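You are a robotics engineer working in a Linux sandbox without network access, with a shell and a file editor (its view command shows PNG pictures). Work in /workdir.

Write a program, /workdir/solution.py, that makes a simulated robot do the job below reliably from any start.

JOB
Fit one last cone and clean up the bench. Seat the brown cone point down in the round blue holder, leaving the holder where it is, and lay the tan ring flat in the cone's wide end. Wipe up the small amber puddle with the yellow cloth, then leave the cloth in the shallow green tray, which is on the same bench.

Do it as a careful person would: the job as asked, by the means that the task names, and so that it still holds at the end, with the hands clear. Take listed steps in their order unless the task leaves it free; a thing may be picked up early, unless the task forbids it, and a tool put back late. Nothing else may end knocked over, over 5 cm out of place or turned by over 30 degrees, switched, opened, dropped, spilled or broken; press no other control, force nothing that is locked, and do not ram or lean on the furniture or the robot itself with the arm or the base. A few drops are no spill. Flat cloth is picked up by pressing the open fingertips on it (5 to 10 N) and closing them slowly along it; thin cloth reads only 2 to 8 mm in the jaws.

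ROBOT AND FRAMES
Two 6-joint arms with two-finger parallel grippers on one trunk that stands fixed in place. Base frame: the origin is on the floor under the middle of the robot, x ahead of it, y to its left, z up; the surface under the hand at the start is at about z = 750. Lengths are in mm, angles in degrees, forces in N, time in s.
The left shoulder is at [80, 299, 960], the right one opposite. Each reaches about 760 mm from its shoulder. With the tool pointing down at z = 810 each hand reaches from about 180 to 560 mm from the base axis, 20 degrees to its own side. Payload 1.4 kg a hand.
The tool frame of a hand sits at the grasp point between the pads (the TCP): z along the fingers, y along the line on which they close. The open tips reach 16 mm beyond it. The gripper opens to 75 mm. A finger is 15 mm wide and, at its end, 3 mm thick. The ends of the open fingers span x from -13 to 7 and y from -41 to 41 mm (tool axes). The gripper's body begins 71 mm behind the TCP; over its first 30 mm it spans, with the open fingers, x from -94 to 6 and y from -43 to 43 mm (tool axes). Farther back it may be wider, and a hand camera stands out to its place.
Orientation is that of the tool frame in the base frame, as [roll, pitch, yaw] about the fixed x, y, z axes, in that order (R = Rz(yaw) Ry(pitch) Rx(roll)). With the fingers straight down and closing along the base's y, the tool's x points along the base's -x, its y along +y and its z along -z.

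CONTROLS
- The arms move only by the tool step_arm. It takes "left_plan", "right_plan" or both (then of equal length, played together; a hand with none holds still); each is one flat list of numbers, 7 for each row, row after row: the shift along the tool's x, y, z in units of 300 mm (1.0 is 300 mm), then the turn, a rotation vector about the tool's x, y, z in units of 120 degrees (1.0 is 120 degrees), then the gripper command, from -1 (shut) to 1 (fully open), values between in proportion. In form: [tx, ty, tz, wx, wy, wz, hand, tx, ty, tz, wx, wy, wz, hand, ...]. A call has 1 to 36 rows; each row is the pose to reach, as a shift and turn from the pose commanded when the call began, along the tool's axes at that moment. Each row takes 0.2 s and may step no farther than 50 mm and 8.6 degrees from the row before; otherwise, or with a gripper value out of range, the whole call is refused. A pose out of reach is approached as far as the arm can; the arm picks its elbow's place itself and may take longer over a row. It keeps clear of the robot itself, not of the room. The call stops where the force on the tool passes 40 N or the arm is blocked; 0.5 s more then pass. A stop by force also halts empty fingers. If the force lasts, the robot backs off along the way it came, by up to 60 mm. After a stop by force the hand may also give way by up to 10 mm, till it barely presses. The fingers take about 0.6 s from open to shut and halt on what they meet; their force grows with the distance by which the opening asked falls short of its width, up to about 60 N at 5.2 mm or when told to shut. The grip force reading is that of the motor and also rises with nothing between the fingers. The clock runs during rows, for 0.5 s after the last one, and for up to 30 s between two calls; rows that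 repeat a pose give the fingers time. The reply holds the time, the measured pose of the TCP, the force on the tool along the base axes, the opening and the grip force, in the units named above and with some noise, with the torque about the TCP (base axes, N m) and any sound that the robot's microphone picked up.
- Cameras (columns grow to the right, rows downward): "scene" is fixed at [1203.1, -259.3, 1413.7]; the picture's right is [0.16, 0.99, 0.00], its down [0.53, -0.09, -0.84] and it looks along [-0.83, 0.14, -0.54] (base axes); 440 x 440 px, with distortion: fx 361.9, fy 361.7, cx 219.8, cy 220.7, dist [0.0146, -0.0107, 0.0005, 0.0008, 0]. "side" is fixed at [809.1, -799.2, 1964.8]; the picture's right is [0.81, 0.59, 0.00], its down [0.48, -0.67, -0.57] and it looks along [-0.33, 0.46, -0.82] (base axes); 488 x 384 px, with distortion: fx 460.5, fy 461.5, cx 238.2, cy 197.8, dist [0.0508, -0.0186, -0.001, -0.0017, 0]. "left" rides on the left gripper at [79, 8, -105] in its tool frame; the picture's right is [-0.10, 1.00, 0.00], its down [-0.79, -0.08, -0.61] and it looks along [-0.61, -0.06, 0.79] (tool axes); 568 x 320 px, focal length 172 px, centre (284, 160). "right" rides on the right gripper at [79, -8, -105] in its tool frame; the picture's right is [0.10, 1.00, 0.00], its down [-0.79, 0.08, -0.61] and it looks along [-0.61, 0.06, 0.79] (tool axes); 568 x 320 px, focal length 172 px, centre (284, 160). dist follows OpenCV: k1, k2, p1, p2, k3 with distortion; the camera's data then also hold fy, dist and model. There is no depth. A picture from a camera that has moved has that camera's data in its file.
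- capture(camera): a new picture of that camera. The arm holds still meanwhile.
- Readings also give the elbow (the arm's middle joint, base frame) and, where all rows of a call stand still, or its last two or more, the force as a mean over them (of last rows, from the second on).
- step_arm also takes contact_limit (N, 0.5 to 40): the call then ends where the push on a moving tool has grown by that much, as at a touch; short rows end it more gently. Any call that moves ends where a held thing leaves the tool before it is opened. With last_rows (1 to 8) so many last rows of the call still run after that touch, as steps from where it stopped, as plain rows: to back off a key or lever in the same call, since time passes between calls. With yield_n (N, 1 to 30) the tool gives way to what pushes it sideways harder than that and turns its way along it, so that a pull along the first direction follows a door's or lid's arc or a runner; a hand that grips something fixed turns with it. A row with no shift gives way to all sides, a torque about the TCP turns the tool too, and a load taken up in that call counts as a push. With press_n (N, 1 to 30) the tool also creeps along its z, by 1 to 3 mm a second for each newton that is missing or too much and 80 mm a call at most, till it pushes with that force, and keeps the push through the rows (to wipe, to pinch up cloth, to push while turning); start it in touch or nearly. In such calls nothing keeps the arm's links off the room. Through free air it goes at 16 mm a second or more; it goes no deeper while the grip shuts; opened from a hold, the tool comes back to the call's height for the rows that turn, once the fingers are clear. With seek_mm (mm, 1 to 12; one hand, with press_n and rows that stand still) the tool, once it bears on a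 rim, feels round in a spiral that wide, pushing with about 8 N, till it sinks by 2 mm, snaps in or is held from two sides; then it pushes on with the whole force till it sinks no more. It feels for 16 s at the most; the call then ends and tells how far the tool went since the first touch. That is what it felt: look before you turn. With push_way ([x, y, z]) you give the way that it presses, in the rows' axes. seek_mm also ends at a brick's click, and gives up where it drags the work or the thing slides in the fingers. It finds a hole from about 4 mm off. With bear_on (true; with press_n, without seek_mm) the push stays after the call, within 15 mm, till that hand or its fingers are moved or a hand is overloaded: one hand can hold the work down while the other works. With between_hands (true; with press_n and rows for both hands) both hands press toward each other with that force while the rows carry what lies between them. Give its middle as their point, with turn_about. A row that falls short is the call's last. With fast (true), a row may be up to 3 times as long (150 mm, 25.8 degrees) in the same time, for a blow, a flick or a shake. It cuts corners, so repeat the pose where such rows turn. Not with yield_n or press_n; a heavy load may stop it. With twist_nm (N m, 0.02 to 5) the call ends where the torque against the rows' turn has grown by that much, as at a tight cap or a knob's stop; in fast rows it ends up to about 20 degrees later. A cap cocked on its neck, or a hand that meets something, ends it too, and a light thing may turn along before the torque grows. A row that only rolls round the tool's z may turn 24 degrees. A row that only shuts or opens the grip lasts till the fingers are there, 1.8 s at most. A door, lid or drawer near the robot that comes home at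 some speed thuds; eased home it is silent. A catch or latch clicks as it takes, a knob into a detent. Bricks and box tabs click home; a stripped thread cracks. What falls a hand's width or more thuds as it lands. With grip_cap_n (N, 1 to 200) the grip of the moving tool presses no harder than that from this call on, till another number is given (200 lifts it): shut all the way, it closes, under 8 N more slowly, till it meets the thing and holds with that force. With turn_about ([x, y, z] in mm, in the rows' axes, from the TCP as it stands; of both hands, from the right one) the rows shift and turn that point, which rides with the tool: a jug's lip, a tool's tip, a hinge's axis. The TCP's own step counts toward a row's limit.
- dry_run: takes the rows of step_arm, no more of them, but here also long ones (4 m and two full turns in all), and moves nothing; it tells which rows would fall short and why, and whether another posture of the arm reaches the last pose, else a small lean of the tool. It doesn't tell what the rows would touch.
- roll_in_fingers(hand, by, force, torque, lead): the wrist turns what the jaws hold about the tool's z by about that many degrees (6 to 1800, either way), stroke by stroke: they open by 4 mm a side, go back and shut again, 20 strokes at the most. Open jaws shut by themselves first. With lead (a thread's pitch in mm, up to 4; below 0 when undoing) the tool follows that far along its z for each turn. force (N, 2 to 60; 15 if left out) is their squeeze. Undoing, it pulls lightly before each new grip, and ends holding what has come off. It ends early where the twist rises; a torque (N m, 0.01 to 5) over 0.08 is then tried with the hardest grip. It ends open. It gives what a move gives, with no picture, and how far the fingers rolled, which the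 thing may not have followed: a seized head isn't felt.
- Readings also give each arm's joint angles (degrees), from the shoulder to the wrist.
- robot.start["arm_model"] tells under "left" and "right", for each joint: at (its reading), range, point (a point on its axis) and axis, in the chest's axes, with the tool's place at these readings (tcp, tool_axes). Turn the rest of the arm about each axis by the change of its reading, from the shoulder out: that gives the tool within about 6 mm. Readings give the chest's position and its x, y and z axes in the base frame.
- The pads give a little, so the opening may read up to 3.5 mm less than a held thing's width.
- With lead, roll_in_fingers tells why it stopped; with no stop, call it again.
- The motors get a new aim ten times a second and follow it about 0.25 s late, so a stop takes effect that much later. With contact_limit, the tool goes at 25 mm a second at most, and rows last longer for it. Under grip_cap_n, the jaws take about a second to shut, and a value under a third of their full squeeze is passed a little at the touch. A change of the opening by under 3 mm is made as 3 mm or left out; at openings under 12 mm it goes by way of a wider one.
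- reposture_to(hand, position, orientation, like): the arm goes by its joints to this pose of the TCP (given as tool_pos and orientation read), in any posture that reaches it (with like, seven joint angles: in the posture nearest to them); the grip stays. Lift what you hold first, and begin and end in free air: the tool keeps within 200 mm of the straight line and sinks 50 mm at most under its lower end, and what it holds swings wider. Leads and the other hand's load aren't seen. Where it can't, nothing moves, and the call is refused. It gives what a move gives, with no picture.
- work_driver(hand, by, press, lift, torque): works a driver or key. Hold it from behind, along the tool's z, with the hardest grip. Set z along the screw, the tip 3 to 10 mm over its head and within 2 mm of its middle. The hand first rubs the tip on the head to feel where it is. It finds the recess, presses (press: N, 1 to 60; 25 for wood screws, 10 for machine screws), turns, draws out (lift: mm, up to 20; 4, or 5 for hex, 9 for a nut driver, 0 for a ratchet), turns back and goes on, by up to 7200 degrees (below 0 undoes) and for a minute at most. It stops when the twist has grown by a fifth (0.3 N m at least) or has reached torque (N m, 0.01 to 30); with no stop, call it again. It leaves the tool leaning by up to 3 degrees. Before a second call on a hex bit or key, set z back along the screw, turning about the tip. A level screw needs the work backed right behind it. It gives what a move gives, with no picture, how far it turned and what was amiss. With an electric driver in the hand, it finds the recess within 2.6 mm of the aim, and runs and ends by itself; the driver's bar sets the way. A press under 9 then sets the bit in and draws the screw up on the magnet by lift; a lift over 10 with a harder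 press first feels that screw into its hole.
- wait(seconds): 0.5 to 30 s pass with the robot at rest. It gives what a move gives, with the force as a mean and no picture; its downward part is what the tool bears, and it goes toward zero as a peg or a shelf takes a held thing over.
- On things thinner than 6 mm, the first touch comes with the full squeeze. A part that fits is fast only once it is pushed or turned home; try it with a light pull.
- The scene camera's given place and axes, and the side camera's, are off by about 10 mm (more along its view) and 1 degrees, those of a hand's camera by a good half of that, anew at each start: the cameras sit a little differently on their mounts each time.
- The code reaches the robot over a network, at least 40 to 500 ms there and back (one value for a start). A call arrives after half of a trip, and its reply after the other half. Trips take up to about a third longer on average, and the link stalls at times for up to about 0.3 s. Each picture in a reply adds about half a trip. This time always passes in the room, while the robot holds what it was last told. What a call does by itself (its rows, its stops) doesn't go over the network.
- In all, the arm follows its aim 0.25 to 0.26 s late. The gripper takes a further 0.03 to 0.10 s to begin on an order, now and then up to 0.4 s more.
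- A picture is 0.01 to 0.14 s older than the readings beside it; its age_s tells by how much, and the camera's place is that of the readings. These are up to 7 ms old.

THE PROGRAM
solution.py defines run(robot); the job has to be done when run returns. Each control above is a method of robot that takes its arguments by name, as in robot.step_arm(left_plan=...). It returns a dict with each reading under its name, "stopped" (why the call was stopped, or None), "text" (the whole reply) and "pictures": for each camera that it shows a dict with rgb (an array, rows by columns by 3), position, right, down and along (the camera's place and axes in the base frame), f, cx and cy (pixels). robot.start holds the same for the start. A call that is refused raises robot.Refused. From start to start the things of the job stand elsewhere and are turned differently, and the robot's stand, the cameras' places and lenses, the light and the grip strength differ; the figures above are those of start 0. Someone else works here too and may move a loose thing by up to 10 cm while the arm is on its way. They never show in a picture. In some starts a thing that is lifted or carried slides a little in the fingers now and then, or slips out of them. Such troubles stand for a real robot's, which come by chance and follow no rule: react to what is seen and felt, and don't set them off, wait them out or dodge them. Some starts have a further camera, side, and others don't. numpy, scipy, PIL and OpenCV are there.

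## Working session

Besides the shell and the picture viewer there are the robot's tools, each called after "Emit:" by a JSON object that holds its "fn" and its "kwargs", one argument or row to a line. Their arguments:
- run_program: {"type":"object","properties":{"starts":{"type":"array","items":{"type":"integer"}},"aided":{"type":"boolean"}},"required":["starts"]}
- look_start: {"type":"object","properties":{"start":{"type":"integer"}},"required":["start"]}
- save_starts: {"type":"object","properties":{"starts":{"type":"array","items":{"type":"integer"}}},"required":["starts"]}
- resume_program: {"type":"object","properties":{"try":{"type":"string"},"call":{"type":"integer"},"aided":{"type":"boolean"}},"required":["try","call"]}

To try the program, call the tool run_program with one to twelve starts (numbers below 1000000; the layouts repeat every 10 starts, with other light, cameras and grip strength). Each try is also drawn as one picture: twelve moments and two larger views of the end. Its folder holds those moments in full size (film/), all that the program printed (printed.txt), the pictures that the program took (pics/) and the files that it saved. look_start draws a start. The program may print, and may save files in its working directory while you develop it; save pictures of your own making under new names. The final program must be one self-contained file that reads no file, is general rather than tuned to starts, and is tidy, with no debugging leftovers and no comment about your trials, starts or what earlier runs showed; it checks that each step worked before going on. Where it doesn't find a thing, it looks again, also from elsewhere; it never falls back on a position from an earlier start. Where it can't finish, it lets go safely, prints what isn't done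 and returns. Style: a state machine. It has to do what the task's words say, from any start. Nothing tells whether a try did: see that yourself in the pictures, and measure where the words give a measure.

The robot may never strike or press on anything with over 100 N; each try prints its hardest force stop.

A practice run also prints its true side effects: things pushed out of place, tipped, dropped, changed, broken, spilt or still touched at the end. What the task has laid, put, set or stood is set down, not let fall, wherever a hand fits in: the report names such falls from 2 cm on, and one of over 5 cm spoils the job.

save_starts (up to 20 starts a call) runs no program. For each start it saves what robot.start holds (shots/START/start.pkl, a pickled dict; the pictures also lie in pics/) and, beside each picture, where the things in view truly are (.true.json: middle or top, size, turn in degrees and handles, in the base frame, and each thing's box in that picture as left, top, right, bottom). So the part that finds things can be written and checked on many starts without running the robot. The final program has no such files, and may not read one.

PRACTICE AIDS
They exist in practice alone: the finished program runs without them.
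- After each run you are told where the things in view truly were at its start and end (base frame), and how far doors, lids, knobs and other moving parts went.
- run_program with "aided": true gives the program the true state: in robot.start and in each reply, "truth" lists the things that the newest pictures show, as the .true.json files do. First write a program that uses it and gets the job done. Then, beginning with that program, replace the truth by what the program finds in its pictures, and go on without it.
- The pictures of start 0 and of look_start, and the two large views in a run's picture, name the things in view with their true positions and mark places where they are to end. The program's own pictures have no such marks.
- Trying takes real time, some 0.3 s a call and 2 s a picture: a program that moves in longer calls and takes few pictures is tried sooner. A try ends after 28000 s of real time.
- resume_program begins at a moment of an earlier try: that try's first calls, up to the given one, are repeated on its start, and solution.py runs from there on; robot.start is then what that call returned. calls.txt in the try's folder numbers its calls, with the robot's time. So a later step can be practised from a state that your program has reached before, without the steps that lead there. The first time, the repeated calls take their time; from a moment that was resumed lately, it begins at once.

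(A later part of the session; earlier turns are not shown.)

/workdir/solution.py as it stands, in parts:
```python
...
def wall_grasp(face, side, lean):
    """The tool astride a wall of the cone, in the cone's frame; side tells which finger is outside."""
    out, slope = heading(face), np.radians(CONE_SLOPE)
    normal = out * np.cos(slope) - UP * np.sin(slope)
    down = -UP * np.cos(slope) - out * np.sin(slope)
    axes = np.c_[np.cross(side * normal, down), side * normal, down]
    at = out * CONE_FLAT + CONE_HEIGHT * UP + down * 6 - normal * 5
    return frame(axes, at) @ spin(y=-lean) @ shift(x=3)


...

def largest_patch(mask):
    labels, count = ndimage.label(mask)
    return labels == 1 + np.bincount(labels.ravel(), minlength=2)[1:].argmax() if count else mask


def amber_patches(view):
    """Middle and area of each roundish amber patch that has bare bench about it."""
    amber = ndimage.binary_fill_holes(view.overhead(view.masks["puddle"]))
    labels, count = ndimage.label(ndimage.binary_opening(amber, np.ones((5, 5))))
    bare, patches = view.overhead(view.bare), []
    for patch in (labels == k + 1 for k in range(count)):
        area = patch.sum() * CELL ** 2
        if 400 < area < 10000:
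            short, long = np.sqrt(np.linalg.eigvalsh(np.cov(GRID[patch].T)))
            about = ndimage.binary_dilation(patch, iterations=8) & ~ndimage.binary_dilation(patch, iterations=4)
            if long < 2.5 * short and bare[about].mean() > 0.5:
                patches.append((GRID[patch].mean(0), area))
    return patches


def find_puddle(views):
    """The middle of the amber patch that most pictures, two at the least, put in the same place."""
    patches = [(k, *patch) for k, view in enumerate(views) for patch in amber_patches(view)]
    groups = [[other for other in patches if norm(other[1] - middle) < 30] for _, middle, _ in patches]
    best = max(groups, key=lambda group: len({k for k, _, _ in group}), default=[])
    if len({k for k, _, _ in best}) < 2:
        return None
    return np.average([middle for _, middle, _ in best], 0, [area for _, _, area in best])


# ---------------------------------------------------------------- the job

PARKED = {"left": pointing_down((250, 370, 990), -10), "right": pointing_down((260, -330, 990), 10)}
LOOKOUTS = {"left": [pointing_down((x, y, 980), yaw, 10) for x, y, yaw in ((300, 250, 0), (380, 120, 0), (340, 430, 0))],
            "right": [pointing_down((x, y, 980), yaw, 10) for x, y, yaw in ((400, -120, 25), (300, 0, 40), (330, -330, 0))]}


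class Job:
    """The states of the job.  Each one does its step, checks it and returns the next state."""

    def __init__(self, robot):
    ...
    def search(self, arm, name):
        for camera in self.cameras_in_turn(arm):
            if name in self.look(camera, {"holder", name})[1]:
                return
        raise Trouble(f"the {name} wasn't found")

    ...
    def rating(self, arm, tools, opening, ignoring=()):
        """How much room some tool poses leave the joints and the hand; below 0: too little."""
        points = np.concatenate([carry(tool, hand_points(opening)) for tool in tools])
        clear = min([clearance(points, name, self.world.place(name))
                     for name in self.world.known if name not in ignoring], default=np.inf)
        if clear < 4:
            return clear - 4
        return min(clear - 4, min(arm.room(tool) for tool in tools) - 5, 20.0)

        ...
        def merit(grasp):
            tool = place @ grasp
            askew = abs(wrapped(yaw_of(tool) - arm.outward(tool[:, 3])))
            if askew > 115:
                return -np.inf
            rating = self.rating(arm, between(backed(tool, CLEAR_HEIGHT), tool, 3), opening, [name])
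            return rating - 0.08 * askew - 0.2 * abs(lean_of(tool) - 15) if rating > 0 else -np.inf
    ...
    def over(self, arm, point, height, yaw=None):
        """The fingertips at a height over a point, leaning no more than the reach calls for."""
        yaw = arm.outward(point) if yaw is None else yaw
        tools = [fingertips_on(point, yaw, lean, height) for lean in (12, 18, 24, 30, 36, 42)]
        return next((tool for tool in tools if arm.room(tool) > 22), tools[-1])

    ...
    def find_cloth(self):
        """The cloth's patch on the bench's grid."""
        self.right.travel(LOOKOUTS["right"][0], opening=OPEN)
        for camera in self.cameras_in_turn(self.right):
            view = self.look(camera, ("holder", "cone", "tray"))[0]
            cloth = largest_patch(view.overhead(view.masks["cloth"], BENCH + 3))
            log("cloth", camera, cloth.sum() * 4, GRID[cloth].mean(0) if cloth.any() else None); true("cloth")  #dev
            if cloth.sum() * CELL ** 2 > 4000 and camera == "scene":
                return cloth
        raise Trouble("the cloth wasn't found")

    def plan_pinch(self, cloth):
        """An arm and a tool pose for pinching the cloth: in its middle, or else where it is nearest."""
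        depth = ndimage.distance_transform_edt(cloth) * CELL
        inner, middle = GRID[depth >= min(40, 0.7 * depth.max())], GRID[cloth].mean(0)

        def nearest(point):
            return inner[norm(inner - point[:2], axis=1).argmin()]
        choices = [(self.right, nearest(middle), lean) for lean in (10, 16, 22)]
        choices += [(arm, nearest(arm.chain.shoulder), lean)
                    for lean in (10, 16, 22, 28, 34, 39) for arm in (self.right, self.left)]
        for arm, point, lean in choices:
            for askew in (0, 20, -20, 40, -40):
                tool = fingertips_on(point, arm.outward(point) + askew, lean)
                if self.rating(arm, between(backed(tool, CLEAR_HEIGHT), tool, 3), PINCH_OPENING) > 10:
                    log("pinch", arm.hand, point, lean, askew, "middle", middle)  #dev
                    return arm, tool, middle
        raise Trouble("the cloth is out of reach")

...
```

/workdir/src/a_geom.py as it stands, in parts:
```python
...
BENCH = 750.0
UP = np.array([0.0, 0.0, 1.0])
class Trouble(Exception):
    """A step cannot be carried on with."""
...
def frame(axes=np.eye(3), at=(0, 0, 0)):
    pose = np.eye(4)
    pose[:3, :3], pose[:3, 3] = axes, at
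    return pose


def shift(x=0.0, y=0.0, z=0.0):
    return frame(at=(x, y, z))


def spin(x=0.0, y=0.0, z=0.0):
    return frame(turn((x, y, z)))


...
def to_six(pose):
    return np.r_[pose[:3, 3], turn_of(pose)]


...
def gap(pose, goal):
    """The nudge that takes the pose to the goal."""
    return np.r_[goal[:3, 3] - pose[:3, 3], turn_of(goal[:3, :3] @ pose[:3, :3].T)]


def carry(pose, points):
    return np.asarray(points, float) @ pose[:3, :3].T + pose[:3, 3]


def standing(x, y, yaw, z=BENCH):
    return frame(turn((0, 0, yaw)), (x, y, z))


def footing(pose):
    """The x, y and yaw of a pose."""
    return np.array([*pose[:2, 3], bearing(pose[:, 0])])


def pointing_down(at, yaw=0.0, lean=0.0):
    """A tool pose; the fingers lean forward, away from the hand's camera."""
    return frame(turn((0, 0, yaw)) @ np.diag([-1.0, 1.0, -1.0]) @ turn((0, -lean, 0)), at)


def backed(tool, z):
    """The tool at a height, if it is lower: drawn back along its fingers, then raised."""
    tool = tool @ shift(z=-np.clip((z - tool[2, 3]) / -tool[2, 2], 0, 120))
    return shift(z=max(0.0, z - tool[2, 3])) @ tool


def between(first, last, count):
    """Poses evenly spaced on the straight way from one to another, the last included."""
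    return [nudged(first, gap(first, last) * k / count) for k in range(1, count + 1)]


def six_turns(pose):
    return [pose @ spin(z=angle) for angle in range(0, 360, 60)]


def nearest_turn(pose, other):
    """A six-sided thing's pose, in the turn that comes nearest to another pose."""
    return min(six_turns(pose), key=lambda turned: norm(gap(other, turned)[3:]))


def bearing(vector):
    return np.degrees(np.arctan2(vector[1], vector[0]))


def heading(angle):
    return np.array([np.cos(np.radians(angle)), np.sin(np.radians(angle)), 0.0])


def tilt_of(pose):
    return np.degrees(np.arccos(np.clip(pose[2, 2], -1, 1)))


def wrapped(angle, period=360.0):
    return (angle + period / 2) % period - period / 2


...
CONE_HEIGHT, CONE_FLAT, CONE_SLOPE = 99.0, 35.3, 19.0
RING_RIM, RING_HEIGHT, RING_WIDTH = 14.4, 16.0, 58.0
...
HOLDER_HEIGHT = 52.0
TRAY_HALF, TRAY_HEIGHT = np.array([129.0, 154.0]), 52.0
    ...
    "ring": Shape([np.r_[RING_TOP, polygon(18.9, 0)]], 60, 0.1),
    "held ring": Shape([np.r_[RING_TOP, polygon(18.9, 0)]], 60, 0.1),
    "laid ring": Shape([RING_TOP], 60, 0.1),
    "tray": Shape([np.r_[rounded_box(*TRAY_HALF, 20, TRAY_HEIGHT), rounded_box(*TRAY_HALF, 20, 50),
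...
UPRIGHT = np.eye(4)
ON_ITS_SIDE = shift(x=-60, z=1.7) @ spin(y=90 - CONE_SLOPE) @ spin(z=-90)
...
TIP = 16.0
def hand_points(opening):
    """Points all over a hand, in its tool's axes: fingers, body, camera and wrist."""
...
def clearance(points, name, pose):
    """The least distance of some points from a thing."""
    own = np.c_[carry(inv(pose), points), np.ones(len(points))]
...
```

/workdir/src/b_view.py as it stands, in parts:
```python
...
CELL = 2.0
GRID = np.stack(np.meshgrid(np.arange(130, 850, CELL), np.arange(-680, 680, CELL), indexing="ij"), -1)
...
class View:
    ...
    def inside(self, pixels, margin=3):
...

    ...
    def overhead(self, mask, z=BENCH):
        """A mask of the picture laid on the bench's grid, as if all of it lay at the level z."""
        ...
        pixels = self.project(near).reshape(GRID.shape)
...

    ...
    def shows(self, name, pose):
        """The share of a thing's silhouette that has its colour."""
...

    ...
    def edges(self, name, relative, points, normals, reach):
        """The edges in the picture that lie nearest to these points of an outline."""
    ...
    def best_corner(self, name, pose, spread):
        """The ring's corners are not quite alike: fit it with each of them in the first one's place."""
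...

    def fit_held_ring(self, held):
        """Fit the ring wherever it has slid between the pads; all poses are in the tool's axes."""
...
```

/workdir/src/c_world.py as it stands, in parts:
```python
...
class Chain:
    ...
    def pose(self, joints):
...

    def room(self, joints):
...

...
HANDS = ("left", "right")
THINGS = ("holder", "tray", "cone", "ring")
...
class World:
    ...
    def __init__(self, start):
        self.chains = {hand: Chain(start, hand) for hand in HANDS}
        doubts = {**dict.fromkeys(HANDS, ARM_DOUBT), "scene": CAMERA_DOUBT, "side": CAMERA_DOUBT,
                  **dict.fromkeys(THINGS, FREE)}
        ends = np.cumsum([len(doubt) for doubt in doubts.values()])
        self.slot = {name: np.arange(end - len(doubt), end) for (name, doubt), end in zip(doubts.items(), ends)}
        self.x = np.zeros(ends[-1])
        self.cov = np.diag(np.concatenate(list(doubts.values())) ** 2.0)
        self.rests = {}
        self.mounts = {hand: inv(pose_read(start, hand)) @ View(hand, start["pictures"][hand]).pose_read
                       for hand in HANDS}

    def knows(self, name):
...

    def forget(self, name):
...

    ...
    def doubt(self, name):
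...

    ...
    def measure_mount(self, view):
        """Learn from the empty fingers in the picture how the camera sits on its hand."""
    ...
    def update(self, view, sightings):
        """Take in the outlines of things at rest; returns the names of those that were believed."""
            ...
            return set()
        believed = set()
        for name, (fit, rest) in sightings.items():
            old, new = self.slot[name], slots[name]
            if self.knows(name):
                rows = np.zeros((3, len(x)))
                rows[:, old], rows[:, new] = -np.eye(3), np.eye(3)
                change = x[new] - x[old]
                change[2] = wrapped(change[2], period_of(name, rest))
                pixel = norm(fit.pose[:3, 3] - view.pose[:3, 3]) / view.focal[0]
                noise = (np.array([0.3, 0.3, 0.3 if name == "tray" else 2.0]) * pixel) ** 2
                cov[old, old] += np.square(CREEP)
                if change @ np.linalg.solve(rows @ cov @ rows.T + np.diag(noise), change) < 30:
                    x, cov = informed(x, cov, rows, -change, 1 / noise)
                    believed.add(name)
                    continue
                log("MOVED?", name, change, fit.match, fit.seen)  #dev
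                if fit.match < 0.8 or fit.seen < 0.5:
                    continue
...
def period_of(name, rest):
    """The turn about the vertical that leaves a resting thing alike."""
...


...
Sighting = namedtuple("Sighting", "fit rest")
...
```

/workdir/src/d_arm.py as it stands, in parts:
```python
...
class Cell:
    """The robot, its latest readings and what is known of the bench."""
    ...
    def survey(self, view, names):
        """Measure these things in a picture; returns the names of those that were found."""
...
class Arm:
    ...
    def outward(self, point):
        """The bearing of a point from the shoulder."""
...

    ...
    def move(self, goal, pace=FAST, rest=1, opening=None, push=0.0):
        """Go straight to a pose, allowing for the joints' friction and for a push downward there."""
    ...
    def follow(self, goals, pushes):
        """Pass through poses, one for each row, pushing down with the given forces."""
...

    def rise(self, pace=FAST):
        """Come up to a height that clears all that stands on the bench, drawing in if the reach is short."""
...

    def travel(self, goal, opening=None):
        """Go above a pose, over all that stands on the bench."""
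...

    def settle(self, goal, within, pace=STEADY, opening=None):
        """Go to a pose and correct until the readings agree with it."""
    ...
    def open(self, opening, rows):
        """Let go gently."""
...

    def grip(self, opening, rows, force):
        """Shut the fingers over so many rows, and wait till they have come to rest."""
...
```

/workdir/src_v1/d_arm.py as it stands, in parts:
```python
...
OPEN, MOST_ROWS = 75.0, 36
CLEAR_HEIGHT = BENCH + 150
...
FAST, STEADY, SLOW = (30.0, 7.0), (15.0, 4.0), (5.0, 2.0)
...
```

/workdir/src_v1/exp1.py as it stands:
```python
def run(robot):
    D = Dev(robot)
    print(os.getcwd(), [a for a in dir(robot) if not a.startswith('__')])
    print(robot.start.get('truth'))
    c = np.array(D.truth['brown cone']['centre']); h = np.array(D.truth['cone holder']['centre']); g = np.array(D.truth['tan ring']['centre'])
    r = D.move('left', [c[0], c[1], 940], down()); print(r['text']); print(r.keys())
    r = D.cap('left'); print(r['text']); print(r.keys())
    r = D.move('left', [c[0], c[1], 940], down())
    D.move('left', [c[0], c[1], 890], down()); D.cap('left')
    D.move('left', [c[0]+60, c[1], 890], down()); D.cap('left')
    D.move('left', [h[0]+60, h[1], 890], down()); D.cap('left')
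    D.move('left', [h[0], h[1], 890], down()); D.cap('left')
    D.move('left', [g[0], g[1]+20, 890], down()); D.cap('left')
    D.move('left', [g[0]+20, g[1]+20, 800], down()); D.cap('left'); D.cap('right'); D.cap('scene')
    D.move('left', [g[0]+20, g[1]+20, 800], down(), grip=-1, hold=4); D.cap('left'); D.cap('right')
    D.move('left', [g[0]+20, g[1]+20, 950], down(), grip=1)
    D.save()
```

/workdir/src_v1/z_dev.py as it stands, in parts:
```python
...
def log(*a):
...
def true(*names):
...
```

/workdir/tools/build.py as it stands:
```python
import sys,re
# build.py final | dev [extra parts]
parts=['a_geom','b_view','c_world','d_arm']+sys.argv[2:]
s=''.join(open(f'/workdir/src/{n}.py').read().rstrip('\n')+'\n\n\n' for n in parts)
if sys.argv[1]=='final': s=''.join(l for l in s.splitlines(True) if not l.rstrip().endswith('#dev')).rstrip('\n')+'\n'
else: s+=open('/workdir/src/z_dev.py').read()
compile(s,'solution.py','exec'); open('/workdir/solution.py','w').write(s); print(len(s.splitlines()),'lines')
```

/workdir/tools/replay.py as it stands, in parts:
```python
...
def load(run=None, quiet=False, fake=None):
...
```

```bash
cd /workdir && python3 - <<'E'
s=open('src/c_world.py').read()
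s=s.replace('''                change[2] = wrapped(change[2], period_of(name, rest))
''','''                change[2] = wrapped(change[2], period_of(name, rest))
                x[old[2]] = x[new[2]] - change[2]
''')
s+='''

def largest_patch(mask):
    labels, count = ndimage.label(mask)
    return labels == 1 + np.bincount(labels.ravel())[1:].argmax() if count else mask


def cloth_on_grid(views, z=BENCH + 3):
    return largest_patch(np.any([view.overhead(view.masks["cloth"], z) for view in views], axis=0))


def amber_patches(view):
    """Middle and area of each roundish amber patch that has bare bench about it."""
    amber = ndimage.binary_fill_holes(view.overhead(view.masks["puddle"]))
    labels, count = ndimage.label(ndimage.binary_opening(amber, np.ones((5, 5))))
    bare, patches = view.overhead(view.bare), []
    for patch in (labels == k + 1 for k in range(count)):
        area = patch.sum() * CELL ** 2
        if 400 < area < 10000:
            short, long = np.sqrt(np.linalg.eigvalsh(np.cov(GRID[patch].T)))
            about = ndimage.binary_dilation(patch, iterations=8) & ~ndimage.binary_dilation(patch, iterations=4)
            if long < 2.5 * short and bare[about].mean() > 0.5:
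                patches.append((GRID[patch].mean(0), area))
    return patches


def puddle_in(views):
    """The middle of the amber patch that most pictures, two at the least, put in the same place."""
    patches = [(k, *patch) for k, view in enumerate(views) for patch in amber_patches(view)]
    groups = [[other for other in patches if norm(other[1] - middle) < 30] for _, middle, _ in patches]
    best = max(groups, key=lambda group: len({k for k, _, _ in group}), default=[])
    if len({k for k, _, _ in best}) < 2:
        return None
    return np.average([middle for _, middle, _ in best], 0, [area for _, _, area in best])


def amber_left(view, puddle):
    """The amber area that a picture shows where the puddle was, or None if the place is hidden."""
    near = norm(GRID - puddle, axis=2) < 45
    amber = view.overhead(view.masks["puddle"])
    if (amber | view.overhead(view.bare))[near].mean() < 0.9:
        return None
    return ndimage.binary_opening(amber, np.ones((3, 3)))[near].sum() * CELL ** 2
'''
open('src/c_world.py','w').write(s)
E
cat > src/e_job.py <<'E'
# ---------------------------------------------------------------- grasps

# Heights when all is fitted: the cone's tip over the bench, and the ring's rim over the cone's tip.
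CONE_SEAT, RIM_SEAT = 4.5, 97.4
# For each way of holding: the opening before, the opening asked, the force, the openings that show a hold.
Grip = namedtuple("Grip", "wide asked force least most")
WALL_GRIP = Grip(32, 0, 20, 5, 20)
BODY_GRIP = Grip(OPEN, 25, 10, 33, 68)
RIM_GRIP = Grip(OPEN, RING_WIDTH - 13, 15, RING_WIDTH - 8, RING_WIDTH + 4)
CLOTH_GRIP = Grip(60, 0, 200, 1, 25)
CLOTH_PUSH, CLOTH_HANG = 7.5, 230.0


def wall_grasp(face, side, lean):
    """The tool astride a wall of the cone, in the cone's frame; side tells which finger is outside."""
    out, slope = heading(face), np.radians(CONE_SLOPE)
    normal = out * np.cos(slope) - UP * np.sin(slope)
    down = -UP * np.cos(slope) - out * np.sin(slope)
    axes = np.c_[np.cross(side * normal, down), side * normal, down]
    at = out * CONE_FLAT + CONE_HEIGHT * UP + down * 6 - normal * 5
    return frame(axes, at) @ spin(y=-lean) @ shift(x=3)


def body_grasp(yaw, lean):
    """The tool across the cone as it lies on its side, in the cone's frame."""
    return inv(ON_ITS_SIDE) @ pointing_down(24 * UP, yaw, lean)


def rim_grasp(rest, yaw, lean):
    """The fingertips just past the rim on two flats of the ring, in the ring's frame."""
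    rim = carry(rest, RING_RIM * UP)
    return inv(rest) @ pointing_down(rim, yaw, lean) @ shift(x=0.5, z=min(6.0, rim[2]) - TIP)


def fingertips_on(point, yaw, lean, height=0.0):
    return pointing_down((*point[:2], BENCH + 1.5 + height), yaw, lean) @ shift(x=-2, z=-TIP)


def askew(arm, tool):
    """By how much the hand is turned from facing away from its shoulder."""
    return abs(wrapped(bearing(tool[:, 1]) - 90 - arm.outward(tool[:, 3])))


def way_down(tool):
    top = backed(tool, CLEAR_HEIGHT)
    return [tool, top, *between(top, tool, 3)[:2]]


def hover(arm, point, height, yaw=None):
    """The fingertips at a height over a point, leaning no more than the reach calls for."""
    yaw = arm.outward(point) if yaw is None else yaw
    tools = [fingertips_on(point, yaw, lean, height) for lean in (12, 18, 24, 30, 36, 42)]
    return next((tool for tool in tools if arm.room(tool) > 22), tools[-1])


def beyond_tray(points, tray):
    """How far points lie outside the tray's rim; below 0: inside."""
    return (np.abs((points - tray[:2, 3]) @ tray[:2, :2]) - TRAY_HALF).max(-1)


# ---------------------------------------------------------------- the job

STEPS = {"cone": "the cone is not seated in the holder", "ring": "the ring is not lying in the cone",
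         "puddle": "the puddle is not wiped up", "cloth": "the cloth is not in the tray"}
TRIES = 8
PARKED = {"left": pointing_down((250, 370, 990), -10), "right": pointing_down((260, -330, 990), 10)}
LOOKOUTS = {hand: [pointing_down((x, y, 980), yaw, 10) for x, y, yaw in places] for hand, places in {
    "left": [(300, 250, 0), (380, 120, 0), (340, 430, 0)],
    "right": [(400, -120, 25), (300, 0, 40), (330, -330, 0)]}.items()}
Load = namedtuple("Load", "name arm grip taken_at")


class Workplace:
    """What the states share: looking, planning and holding."""

    def __init__(self, robot):
        self.cell = Cell(robot)
        self.world = self.cell.world
        self.left, self.right = self.cell.arms.values()
        self.load = None
        self.held = None
        self.ring_rest = UPRIGHT
        self.puddle = None

    def look(self, camera, *wanted):
        """Take a picture and measure the known and the wanted things in it; returns it and those found."""
        names = [name for name in THINGS if name in wanted
                 or self.world.knows(name) and (camera, name) != ("left", "tray")]
        view = self.cell.view(camera)
        return view, self.cell.survey(view, names)

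    def looks(self, arm, *wanted):
        """Look with the hand's camera and the fixed ones, first from here and then from other places."""
        for lookout in (None, *LOOKOUTS[arm.hand]):
            if lookout is not None:
                arm.travel(lookout)
            for camera in (arm.hand, *self.cell.fixed_cameras):
                yield self.look(camera, *wanted)

    def need(self, arm, name):
        """Search for a thing unless its place is known."""
        if not self.world.knows(name) and not any(name in found for _, found in self.looks(arm, name)):
            raise Trouble(f"the {name} wasn't found")

    def inspect(self):
        """A close picture of the holder and what is in it."""
        for _ in range(3):
            self.need(self.left, "holder")
            place = self.world.place("holder")[:2, 3]
            self.left.travel(hover(self.left, place, 150), OPEN)
            view, found = self.look("left")
            if "holder" not in found:
                self.world.forget("holder")
            elif norm(self.world.place("holder")[:2, 3] - place) < 25:
                return view, found
        raise Trouble("the holder couldn't be seen from close by")

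    def seat(self, name):
        """The pose in which the cone or the ring is to end."""
        if name == "cone":
            return self.world.place("holder") @ shift(z=CONE_SEAT)
        return self.world.place("cone") @ shift(z=RIM_SEAT - carry(self.ring_rest, RING_RIM * UP)[2]) @ self.ring_rest

    def rating(self, arm, tools, opening, ignoring=()):
        """How much room some tool poses leave the joints and the hand; below 0: too little."""
        hand = hand_points(opening)
        points = np.concatenate([carry(tool, hand) for tool in tools])
        clear = min([points[np.tile(hand[:, 2] < -20, len(tools)), 2].min() - BENCH + 10,
                     *(clearance(points, name, self.world.place(name))
                       for name in self.world.rests if name not in ignoring)])
        return clear - 4 if clear < 4 else min(clear - 4, arm.room(*tools) - 5, 20.0)

    def choose(self, name, grasps, grip, usable=lambda tool, grasp: True):
        """The best usable grasp of a thing, or None; grasps are given with their leans."""
        place, merits = self.world.place(name), []
        for grasp, lean in grasps:
            rating = self.rating(self.left, way_down(place @ grasp), grip.wide, [name])
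            if rating > 0:
                merits.append((rating - 0.08 * askew(self.left, place @ grasp) - 0.5 * abs(lean - 15), grasp))
        merits.sort(key=lambda merit: -merit[0])
        log("choose", name, [(m, askew(self.left, place @ g), 180 - tilt_of(place @ g)) for m, g in merits[:3]])  #dev
        return next((grasp for _, grasp in merits if usable(place @ grasp, grasp)), None)

    def handiest_seat(self, name, held):
        """The turn of a thing's seat in which the left hand best reaches it, or None."""
        seats = sorted(six_turns(self.seat(name)), key=lambda seat: askew(self.left, seat @ inv(held)))
        return next((seat for seat in seats[:4]
                     if self.left.room(seat @ inv(held), shift(z=60) @ seat @ inv(held)) > 8), None)

    def fetch(self, name, grasp, grip, stops):
        """Bring the left hand round a thing, looking at each stop on the way, and take hold of it."""
        arm, place = self.left, self.world.place(name)
        for back, most in zip(stops, (25, 8, 3)):
            aim = place @ grasp
            if back == stops[0]:
                arm.travel(aim @ shift(z=-back), OPEN)
            else:
                arm.settle(aim @ shift(z=-back), 2.5 if back else 1.2, STEADY if back else SLOW, grip.wide)
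            if name not in self.look("left")[1] and back:
                self.world.forget(name)
                raise Trouble(f"the {name} is no longer where it was")
            place = nearest_turn(self.world.place(name), place)
            if norm(gap(aim, place @ grasp)[:3]) > most:
                raise Trouble(f"the {name} has moved")
        self.held = inv(grasp) @ inv(place) @ self.world.place(name)
        self.world.forget(name)
        self.take_hold(name, arm, grip, 6)

    def take_hold(self, name, arm, grip, rows):
        arm.grip(grip.asked, rows, grip.force)
        self.load = Load(name, arm, grip, arm.pose)
        if not self.holding():
            self.let_go(2)
            raise Trouble(f"the {name} wasn't gripped")

    def holding(self):
        return bool(self.load) and self.load.grip.least < self.load.arm.opening < self.load.grip.most

    def bring(self, goal, pace=STEADY, rest=1):
        """Move the hand that has a load, and see that the load is still in it."""
        self.load.arm.move(goal, pace, rest)
        if not self.holding():
            raise Trouble(f"the {self.load.name} slipped out")

    def let_go(self, rows):
        load, self.load = self.load, None
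        load.arm.open(load.grip.wide, rows)

    def measure_load(self, view):
        """See how the cone or the ring now sits in the fingers."""
        view.pose = inv(self.left.pose) @ view.pose
        if self.load.name == "ring":
            fit = view.fit_held_ring(self.held)
            slide = gap(self.held @ shift(z=RING_RIM), fit.pose @ shift(z=RING_RIM))
            log("held ring", fit.match, fit.seen, slide); true("ring")  #dev
            if fit.match > 0.6 and (norm(slide[:3]) > 4 or norm(slide[3:]) > 6):
                self.held = fit.pose
            return
        for pivot in (0, 12, -12, 24, -24, 36, -36):
            fit = view.fit("cone", spin(y=pivot) @ self.held, (8, 8, 8, 6, 6, 6))
            log("held cone", pivot, fit.match, fit.seen, gap(self.held, fit.pose)); true("brown cone")  #dev
            if fit.match > 0.75:
                self.held = fit.pose
                return

    def line_up(self, base, height):
        """Hold the load over its seat in the base, looking at both till they agree; returns the seat."""
        name, arm = self.load.name, self.left
        seat = self.handiest_seat(name, self.held)
        if seat is None:
            raise Trouble(f"the {base} is out of reach")
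        for _ in range(6):
            view, found = self.look("left")
            if tilt_of(inv(seat) @ arm.pose @ self.held) < 45:
                self.measure_load(view)
            seen = base in found or any(base in self.look(camera)[1] for camera in self.cell.fixed_cameras)
            seat = nearest_turn(self.seat(name), seat)
            goal = shift(z=height) @ seat @ inv(self.held)
            if seen and norm(gap(arm.pose, goal)) < 7:
                return seat
            self.bring(goal, rest=2)
        self.world.forget(base)
        raise Trouble(f"the {name} couldn't be lined up with the {base}")


class Job(Workplace):
    """The states.  Each one does its part, checks it and returns the next state, or raises Trouble."""

    def __init__(self, robot):
        super().__init__(robot)
        self.step, self.done, self.failures = "cone", set(), dict.fromkeys(STEPS, 0)
        self.cloth_middle = None

    # ---- from step to step

    def begin(self):
        views = [self.cell.view(camera, fresh=False) for camera in self.cell.robot.start["pictures"]]
        for view in views:
            if view.camera in HANDS:
                self.world.measure_mount(view)
                view.pose = self.world.camera(view)
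            self.cell.survey(view, THINGS)
        for view in views:
            view.pose = self.world.camera(view)
        self.puddle = puddle_in(views)
        log("puddle", self.puddle); true("cone", "ring", "cloth", "tray")  #dev
        self.right.travel(PARKED["right"])
        return self.next_step

    def next_step(self):
        """Go on with the first step that is neither done nor given up."""
        if not self.world.knows("cone"):
            self.done -= {"cone", "ring"}
        steps = [step for step in STEPS if step not in self.done and self.failures[step] < TRIES]
        if "cone" not in self.done:
            steps = [step for step in steps if step != "ring"]
        if self.load and self.load.name not in [step.replace("puddle", "cloth") for step in steps[:1]]:
            return self.put_back
        if not steps:
            return self.withdraw
        self.step = steps[0]
        if self.load:
            return {"cone": self.seat_cone, "ring": self.lay_ring,
                    "puddle": self.wipe, "cloth": self.stow_cloth}[self.step]
        if self.step == "cone":
            return self.take_cone if self.world.knows("cone") else self.find_cone
        if self.step == "ring":
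            return self.take_ring if self.world.knows("ring") else self.find_ring
        return self.find_puddle if self.step == "puddle" and self.puddle is None else self.take_cloth

    def recover(self):
        """After any trouble: count it, lift the hands clear and see what they still hold."""
        self.failures[self.step] += 1
        if self.failures[self.step] > TRIES + 4:
            return None
        for arm in (self.left, self.right):
            if self.load and self.load.arm is arm and self.load.name == "cloth" and self.holding():
                continue
            arm.rise(STEADY)
        if not self.holding():
            self.load = None
        return self.next_step

    def put_back(self):
        """Set down what can't be brought to its place where it was taken."""
        arm, place = self.load.arm, self.load.taken_at
        arm.travel(place)
        arm.move(shift(z=10 if self.load.name == "cloth" else 1) @ place, STEADY)
        self.let_go(4)
        arm.rise(STEADY)
        return self.next_step

    def withdraw(self):
        for arm in (self.left, self.right):
            self.park(arm)
        return None

    def park(self, arm):
        if norm(gap(arm.pose, PARKED[arm.hand])) > 30:
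            arm.travel(PARKED[arm.hand], OPEN)

    # ---- the cone

    def find_cone(self):
        self.need(self.left, "holder")
        for view, found in self.looks(self.left, "cone"):
            if view.shows("cone", self.seat("cone")) > 0.6:
                self.world.forget("cone")
                return self.check_cone
            if "cone" in found:
                return self.take_cone
        raise Trouble("the cone wasn't found")

    def take_cone(self):
        self.park(self.right)
        self.need(self.left, "holder")
        place = self.world.place("cone")
        lying = tilt_of(place) > 45
        lift = shift(z=140 if lying else BENCH + HOLDER_HEIGHT + 12 - place[2, 3])

        def usable(tool, grasp):
            seat = self.handiest_seat("cone", inv(grasp))
            return (seat is not None and tool[2, 3] > BENCH + 40
                    and self.left.room(lift @ tool, *between(lift @ tool, shift(z=60) @ seat @ grasp, 5)) > 4)
        grasps = [(wall_grasp(face, side, lean), lean)
                  for face in range(30, 360, 60) for side in (-1, 1) for lean in (15, 5, 25, -10)]
        grasp = self.choose("cone", grasps, WALL_GRIP, usable)
        if grasp is None and lying:
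            return self.turn_cone
        if grasp is None:
            raise Trouble("there is no room to take the cone")
        self.fetch("cone", grasp, WALL_GRIP, (90, 40, 0))
        self.bring(lift @ self.left.pose)
        return self.seat_cone

    def turn_cone(self):
        """Lay the cone, which is on its side, where the hand can get into its mouth."""
        arm = self.left
        grasps = [(body_grasp(yaw, lean), lean) for yaw in (0, 180) for lean in (5, 15, 25, -10)]
        others = [self.world.place(name)[:2, 3] for name in self.world.rests if name != "cone"]
        others += [] if self.puddle is None else [self.puddle]
        spots = sorted(((x, y) for x in (300, 340) for y in range(80, 500, 40)),
                       key=lambda spot: -min(150, *norm(np.subtract(others, spot), axis=1)) + 0.1 * abs(spot[1] - 250))
        places = [standing(*spots[0], arm.outward(spots[0]) + mouth) @ ON_ITS_SIDE for mouth in (125, -125)]

        def roomiest(grasp):
            return max((place @ grasp for place in places), key=lambda tool: arm.room(*way_down(tool)))
        grasp = self.choose("cone", grasps, BODY_GRIP, lambda _, grasp: arm.room(*way_down(roomiest(grasp))) > 5)
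        if grasp is None:
            raise Trouble("there is no room to turn the cone")
        self.fetch("cone", grasp, BODY_GRIP, (90, 45, 0))
        goal = roomiest(grasp)
        for tool in (shift(z=70) @ arm.pose, shift(z=70) @ goal, shift(z=4) @ goal):
            self.bring(tool)
        self.let_go(4)
        arm.rise(STEADY)
        return self.find_cone

    def seat_cone(self):
        arm = self.left
        if self.load.grip is not WALL_GRIP:
            return self.put_back
        self.need(arm, "holder")
        seat = self.line_up("holder", HOLDER_HEIGHT + 10 - CONE_SEAT)
        log("socket doubt", self.world.doubt("holder"))  #dev
        if self.world.doubt("holder")[2] > 3:
            return self.see_socket
        arm.settle(shift(z=15) @ seat @ inv(self.held), 1.5)
        self.bring(shift(z=-6.5) @ seat @ inv(self.held), SLOW)
        self.let_go(3)
        arm.move(arm.pose @ shift(z=-60), STEADY)
        return self.check_cone

    def see_socket(self):
        """Hold the cone aside to see how the holder's socket is turned."""
        over = self.left.pose
        for angle in (-70, 70, -110, 110):
            aside = shift(*80 * heading(self.left.outward(over[:, 3]) + angle)) @ shift(z=20) @ over
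            if self.left.room(aside) > 5:
                self.bring(aside)
                self.look("left")
                if self.world.doubt("holder")[2] < 3:
                    return self.seat_cone
        raise Trouble("the holder's socket couldn't be seen")

    def check_cone(self):
        view, _ = self.inspect()
        seat = self.seat("cone")
        fit = max((view.fit("cone", seat @ spin(z=angle), (8, 8, 8, 6, 6, 20)) for angle in (0, 30)),
                  key=lambda fit: fit.match)
        off = to_six(inv(seat) @ fit.pose)
        log("seated", fit.match, fit.seen, off); true("cone")  #dev
        seated = norm(off[:2]) < 4 and off[2] < 3 and tilt_of(fit.pose) < 3
        rest = shift(z=CONE_SEAT) if seated else inv(standing(*footing(fit.pose))) @ fit.pose
        if fit.match < 0.6 or norm(off[:2]) > 15 or not self.world.update(view, {"cone": Sighting(fit, rest)}):
            raise Trouble("the cone isn't in the holder")
        if not seated:
            raise Trouble("the cone sits askew")
        self.done.add("cone")
        return self.next_step

    # ---- the ring

    def find_ring(self):
        for view, found in self.looks(self.left, "ring"):
            if view.shows("laid ring", self.seat("ring")) > 0.4:
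                self.world.forget("ring")
                return self.check_ring
            if "ring" in found:
                return self.take_ring
        raise Trouble("the ring wasn't found")

    def take_ring(self):
        self.park(self.right)
        self.ring_rest = self.world.rests["ring"]
        grasps = [(rim_grasp(self.ring_rest, yaw, lean), lean)
                  for yaw in range(0, 360, 60) for lean in (15, 25, 5, 35)]
        grasp = self.choose("ring", grasps, RIM_GRIP,
                            lambda _, grasp: self.handiest_seat("ring", inv(grasp)) is not None)
        if grasp is None:
            raise Trouble("there is no room to take the ring")
        self.fetch("ring", grasp, RIM_GRIP, (120, 35, 0))
        self.bring(backed(self.left.pose, CLEAR_HEIGHT))
        return self.lay_ring

    def lay_ring(self):
        arm = self.left
        seat = self.line_up("cone", 40)
        fingertips = carry(seat @ inv(self.held), TIP * UP)[2]
        drop = max(2.0, BENCH + CONE_SEAT + CONE_HEIGHT + 1.7 - fingertips)
        log("drop", drop)  #dev
        arm.settle(shift(z=drop + 5) @ seat @ inv(self.held), 1.2, SLOW)
        self.bring(shift(z=drop) @ seat @ inv(self.held), SLOW)
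        self.let_go(5)
        arm.move(shift(z=45) @ arm.pose, STEADY)
        return self.check_ring

    def check_ring(self):
        view, found = self.inspect()
        if "cone" not in found:
            self.world.forget("cone")
            raise Trouble("the cone is no longer as it was")
        seat, spread = self.seat("ring"), (6, 6, 6, 8, 8, 10)
        if view.shows("laid ring", seat) < 0.4:
            raise Trouble("the ring isn't in the cone")
        fit = view.best_corner("laid ring", view.fit("laid ring", seat, spread, (8, 5, 3, 2, 2)).pose, spread)
        off = to_six(inv(nearest_turn(seat, fit.pose)) @ fit.pose)
        log("laid", fit.match, fit.seen, len(fit.edges.points), off); true("cone", "ring")  #dev
        self.done.add("ring")
        return self.next_step

    # ---- the puddle and the cloth

    def find_puddle(self):
        self.park(self.left)
        views = [self.look("left")[0]]
        for view, _ in self.looks(self.right):
            views = [other for other in views if other.camera != view.camera or view.camera in HANDS] + [view]
            self.puddle = puddle_in(views)
            if self.puddle is not None:
                return self.take_cloth
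        raise Trouble("the puddle wasn't found")

    def map_cloth(self):
        """The cloth's patch on the bench's grid."""
        self.park(self.left)
        for lookout in LOOKOUTS["right"]:
            self.right.travel(lookout, OPEN)
            cloth = cloth_on_grid([self.look(camera, "tray")[0] for camera in ("right", *self.cell.fixed_cameras)])
            log("cloth", cloth.sum() * 4, GRID[cloth].mean(0) if cloth.any() else None); true("cloth")  #dev
            if cloth.sum() * CELL ** 2 > 4000:
                return cloth
        raise Trouble("the cloth wasn't found")

    def plan_pinch(self, cloth):
        """An arm and a tool pose for pinching the cloth: in its middle, or else where it is nearest."""
        depth = ndimage.distance_transform_edt(cloth) * CELL
        inner, middle = GRID[depth >= min(40, 0.6 * depth.max())], GRID[cloth].mean(0)
        if self.world.knows("tray"):
            beyond = beyond_tray(inner, self.world.place("tray"))
            inner = inner[(beyond > 40) | (beyond < -60) & (self.step == "cloth")]
        choices = [(self.right, middle, lean) for lean in (10, 16, 22)]
        choices += [(arm, arm.chain.shoulder[:2], lean)
                    for lean in (10, 16, 22, 28, 34, 39) for arm in (self.right, self.left)]
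        for arm, aim, lean in choices if len(inner) else []:
            point = inner[norm(inner - aim, axis=1).argmin()]
            for turned in (0, 20, -20, 40, -40):
                tool = fingertips_on(point, arm.outward(point) + turned, lean)
                if self.rating(arm, way_down(tool), CLOTH_GRIP.wide, ["tray"] * self.over_tray(tool)) > 10:
                    log("pinch", arm.hand, point, lean, turned, "middle", middle)  #dev
                    return arm, tool
        raise Trouble("the cloth is out of reach")

    def over_tray(self, tool):
        return self.world.knows("tray") and bool(beyond_tray(tool[:2, 3], self.world.place("tray")) < 0)

    def take_cloth(self):
        cloth = self.map_cloth()
        arm, tool = self.plan_pinch(cloth)
        self.cloth_middle = GRID[cloth].mean(0)
        if arm is self.left:
            self.park(self.right)
        arm.travel(tool, CLOTH_GRIP.wide)
        for stop in (None, tool @ shift(z=-40)):
            if stop is not None:
                arm.move(stop, STEADY)
            view = self.look(arm.hand)[0]
            now = cloth & ~view.overhead(view.bare, BENCH + 3) | cloth_on_grid([view])
            log("cloth now", GRID[now].mean(0) - self.cloth_middle)  #dev
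            if not now.any() or norm(GRID[now].mean(0) - self.cloth_middle) > 30:
                raise Trouble("the cloth has moved")
        arm.settle(shift(z=8) @ tool, 3)
        arm.move(tool, SLOW, rest=2, push=CLOTH_PUSH)
        self.take_hold("cloth", arm, CLOTH_GRIP, 8)
        self.bring(shift(z=20) @ tool, SLOW)
        if self.over_tray(tool) or arm is self.right and norm(tool[:2, 3] - self.cloth_middle) < 45:
            return self.next_step
        return self.drag_cloth

    def drag_cloth(self):
        """Draw the cloth by its edge to where the right hand can take it by its middle."""
        arm = self.load.arm
        place = (400, 30) if self.puddle is None else self.puddle
        trail = norm(arm.pose[:2, 3] - self.cloth_middle)
        goal = hover(arm, place + 0.6 * trail * heading(bearing(place - self.cloth_middle))[:2], 20)
        self.bring(goal, (12, 3))
        self.bring(shift(z=-12) @ goal, SLOW)
        self.let_go(2)
        arm.move(shift(z=40) @ goal, STEADY)
        return self.take_cloth

    def wipe(self):
        arm = self.right
        if self.load.arm is not arm:
            return self.drag_cloth
        across = heading(bearing(self.world.place("holder")[:2, 3] - self.puddle) if self.world.knows("holder") else 90)
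        along = np.cross(across, UP)
        angles = np.linspace(0, 6 * np.pi, 30)
        sizes = np.minimum(1, np.minimum(angles, angles[::-1]) / 2)
        points = [self.puddle + size * (55 * along * np.sin(angle) + 30 * across * np.cos(angle))[:2]
                  for angle, size in zip(angles, sizes)]
        ways = ([fingertips_on(point, arm.outward(self.puddle) + turned, lean) for point in points]
                for turned in (0, -25, 25, -50) for lean in (10, 16, 22, 28))
        way = next((way for way in ways if self.rating(arm, way[10:20], 0) > 8), None)
        if way is None:
            raise Trouble("there is no room to wipe")
        self.bring(shift(z=15) @ way[0], (12, 3))
        arm.follow([shift(z=7) @ way[0], way[0], *way, *[shift(z=z) @ way[-1] for z in (0, 10, 20)]],
                   [0, CLOTH_PUSH / 2, *[CLOTH_PUSH] * len(way), CLOTH_PUSH / 2, 0, 0])
        return self.check_wipe

    def check_wipe(self):
        arm = self.right
        self.bring(hover(arm, self.puddle, 130), rest=0)
        self.bring(hover(arm, self.puddle + (0, -150), CLOTH_HANG))
        views = [self.look(camera)[0] for camera in ("left", *self.cell.fixed_cameras)]
        areas = [area for area in (amber_left(view, self.puddle) for view in views) if area is not None]
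        log("amber left", [amber_left(view, self.puddle) for view in views]); true("cloth")  #dev
        if not areas:
            self.left.travel(LOOKOUTS["left"][0])
            areas = [amber_left(self.look("left")[0], self.puddle)]
            self.park(self.left)
        if None in areas or np.median(areas) > 40:
            raise Trouble("the bench doesn't show clean")
        self.done.add("puddle")
        return self.next_step

    def stow_cloth(self):
        arm = self.right
        if self.load.arm is not arm:
            return self.drag_cloth
        if arm.pose[2, 3] < BENCH + CLOTH_HANG - 20:
            self.bring(hover(arm, arm.pose[:2, 3], CLOTH_HANG))
        self.need(arm, "tray")
        tray = self.world.place("tray")
        middle, yaw = tray[:2, 3], arm.outward(tray[:, 3])
        way = 55 * tray[:2, 1] * np.sign(tray[:2, 1] @ heading(yaw)[:2])
        for height in (CLOTH_HANG, 150):
            self.bring(hover(arm, middle + way, height, yaw))
            any("tray" in self.look(camera)[1] for camera in (*self.cell.fixed_cameras, "right"))
            if norm(self.world.place("tray")[:2, 3] - middle) > 20:
                raise Trouble("the tray has moved")
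        self.bring(hover(arm, middle - way, 20, yaw), (10, 3))
        self.let_go(2)
        arm.move(shift(z=60) @ arm.pose, STEADY)
        return self.check_cloth

    def check_cloth(self):
        arm = self.right
        middle = self.world.place("tray")[:2, 3]
        yaw = arm.outward(middle)
        arm.travel(hover(arm, middle - 80 * heading(yaw)[:2], 220, yaw), OPEN)
        cloth = cloth_on_grid([self.look("right")[0]], BENCH + 15)
        log("in tray", cloth.sum() * 4, beyond_tray(GRID[cloth], self.world.place("tray")).max() if cloth.any() else None); true("cloth", "tray")  #dev
        if cloth.sum() * CELL ** 2 < 4000 or beyond_tray(GRID[cloth], self.world.place("tray")).max() > -5:
            raise Trouble("the cloth doesn't lie inside the tray")
        self.done.add("cloth")
        return self.confirm

    def confirm(self):
        """See that the cleaning has left the cone and the ring as they were."""
        if "ring" in self.done:
            view, found = self.look("left")
            log("confirm", found, view.shows("laid ring", self.seat("ring")))  #dev
            if "cone" not in found or view.shows("laid ring", self.seat("ring")) < 0.4:
                self.done.remove("ring")
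        return self.next_step


def run(robot):
    job = Job(robot)
    state = job.begin
    for _ in range(300):
        log("STATE", state.__name__)  #dev
        try:
            state = state()
        except Trouble as trouble:
            print(f"{state.__name__}: {trouble}")
            log("TROUBLE", trouble); true("cone", "ring", "cloth")  #dev
            state = job.recover
        if state is None:
            break
    undone = [text for step, text in STEPS.items() if step not in job.done]
    print("Not done: " + "; ".join(undone) if undone else "The job is done.")
E
python3 tools/build.py dev e_job
```

```text
1652 lines
```

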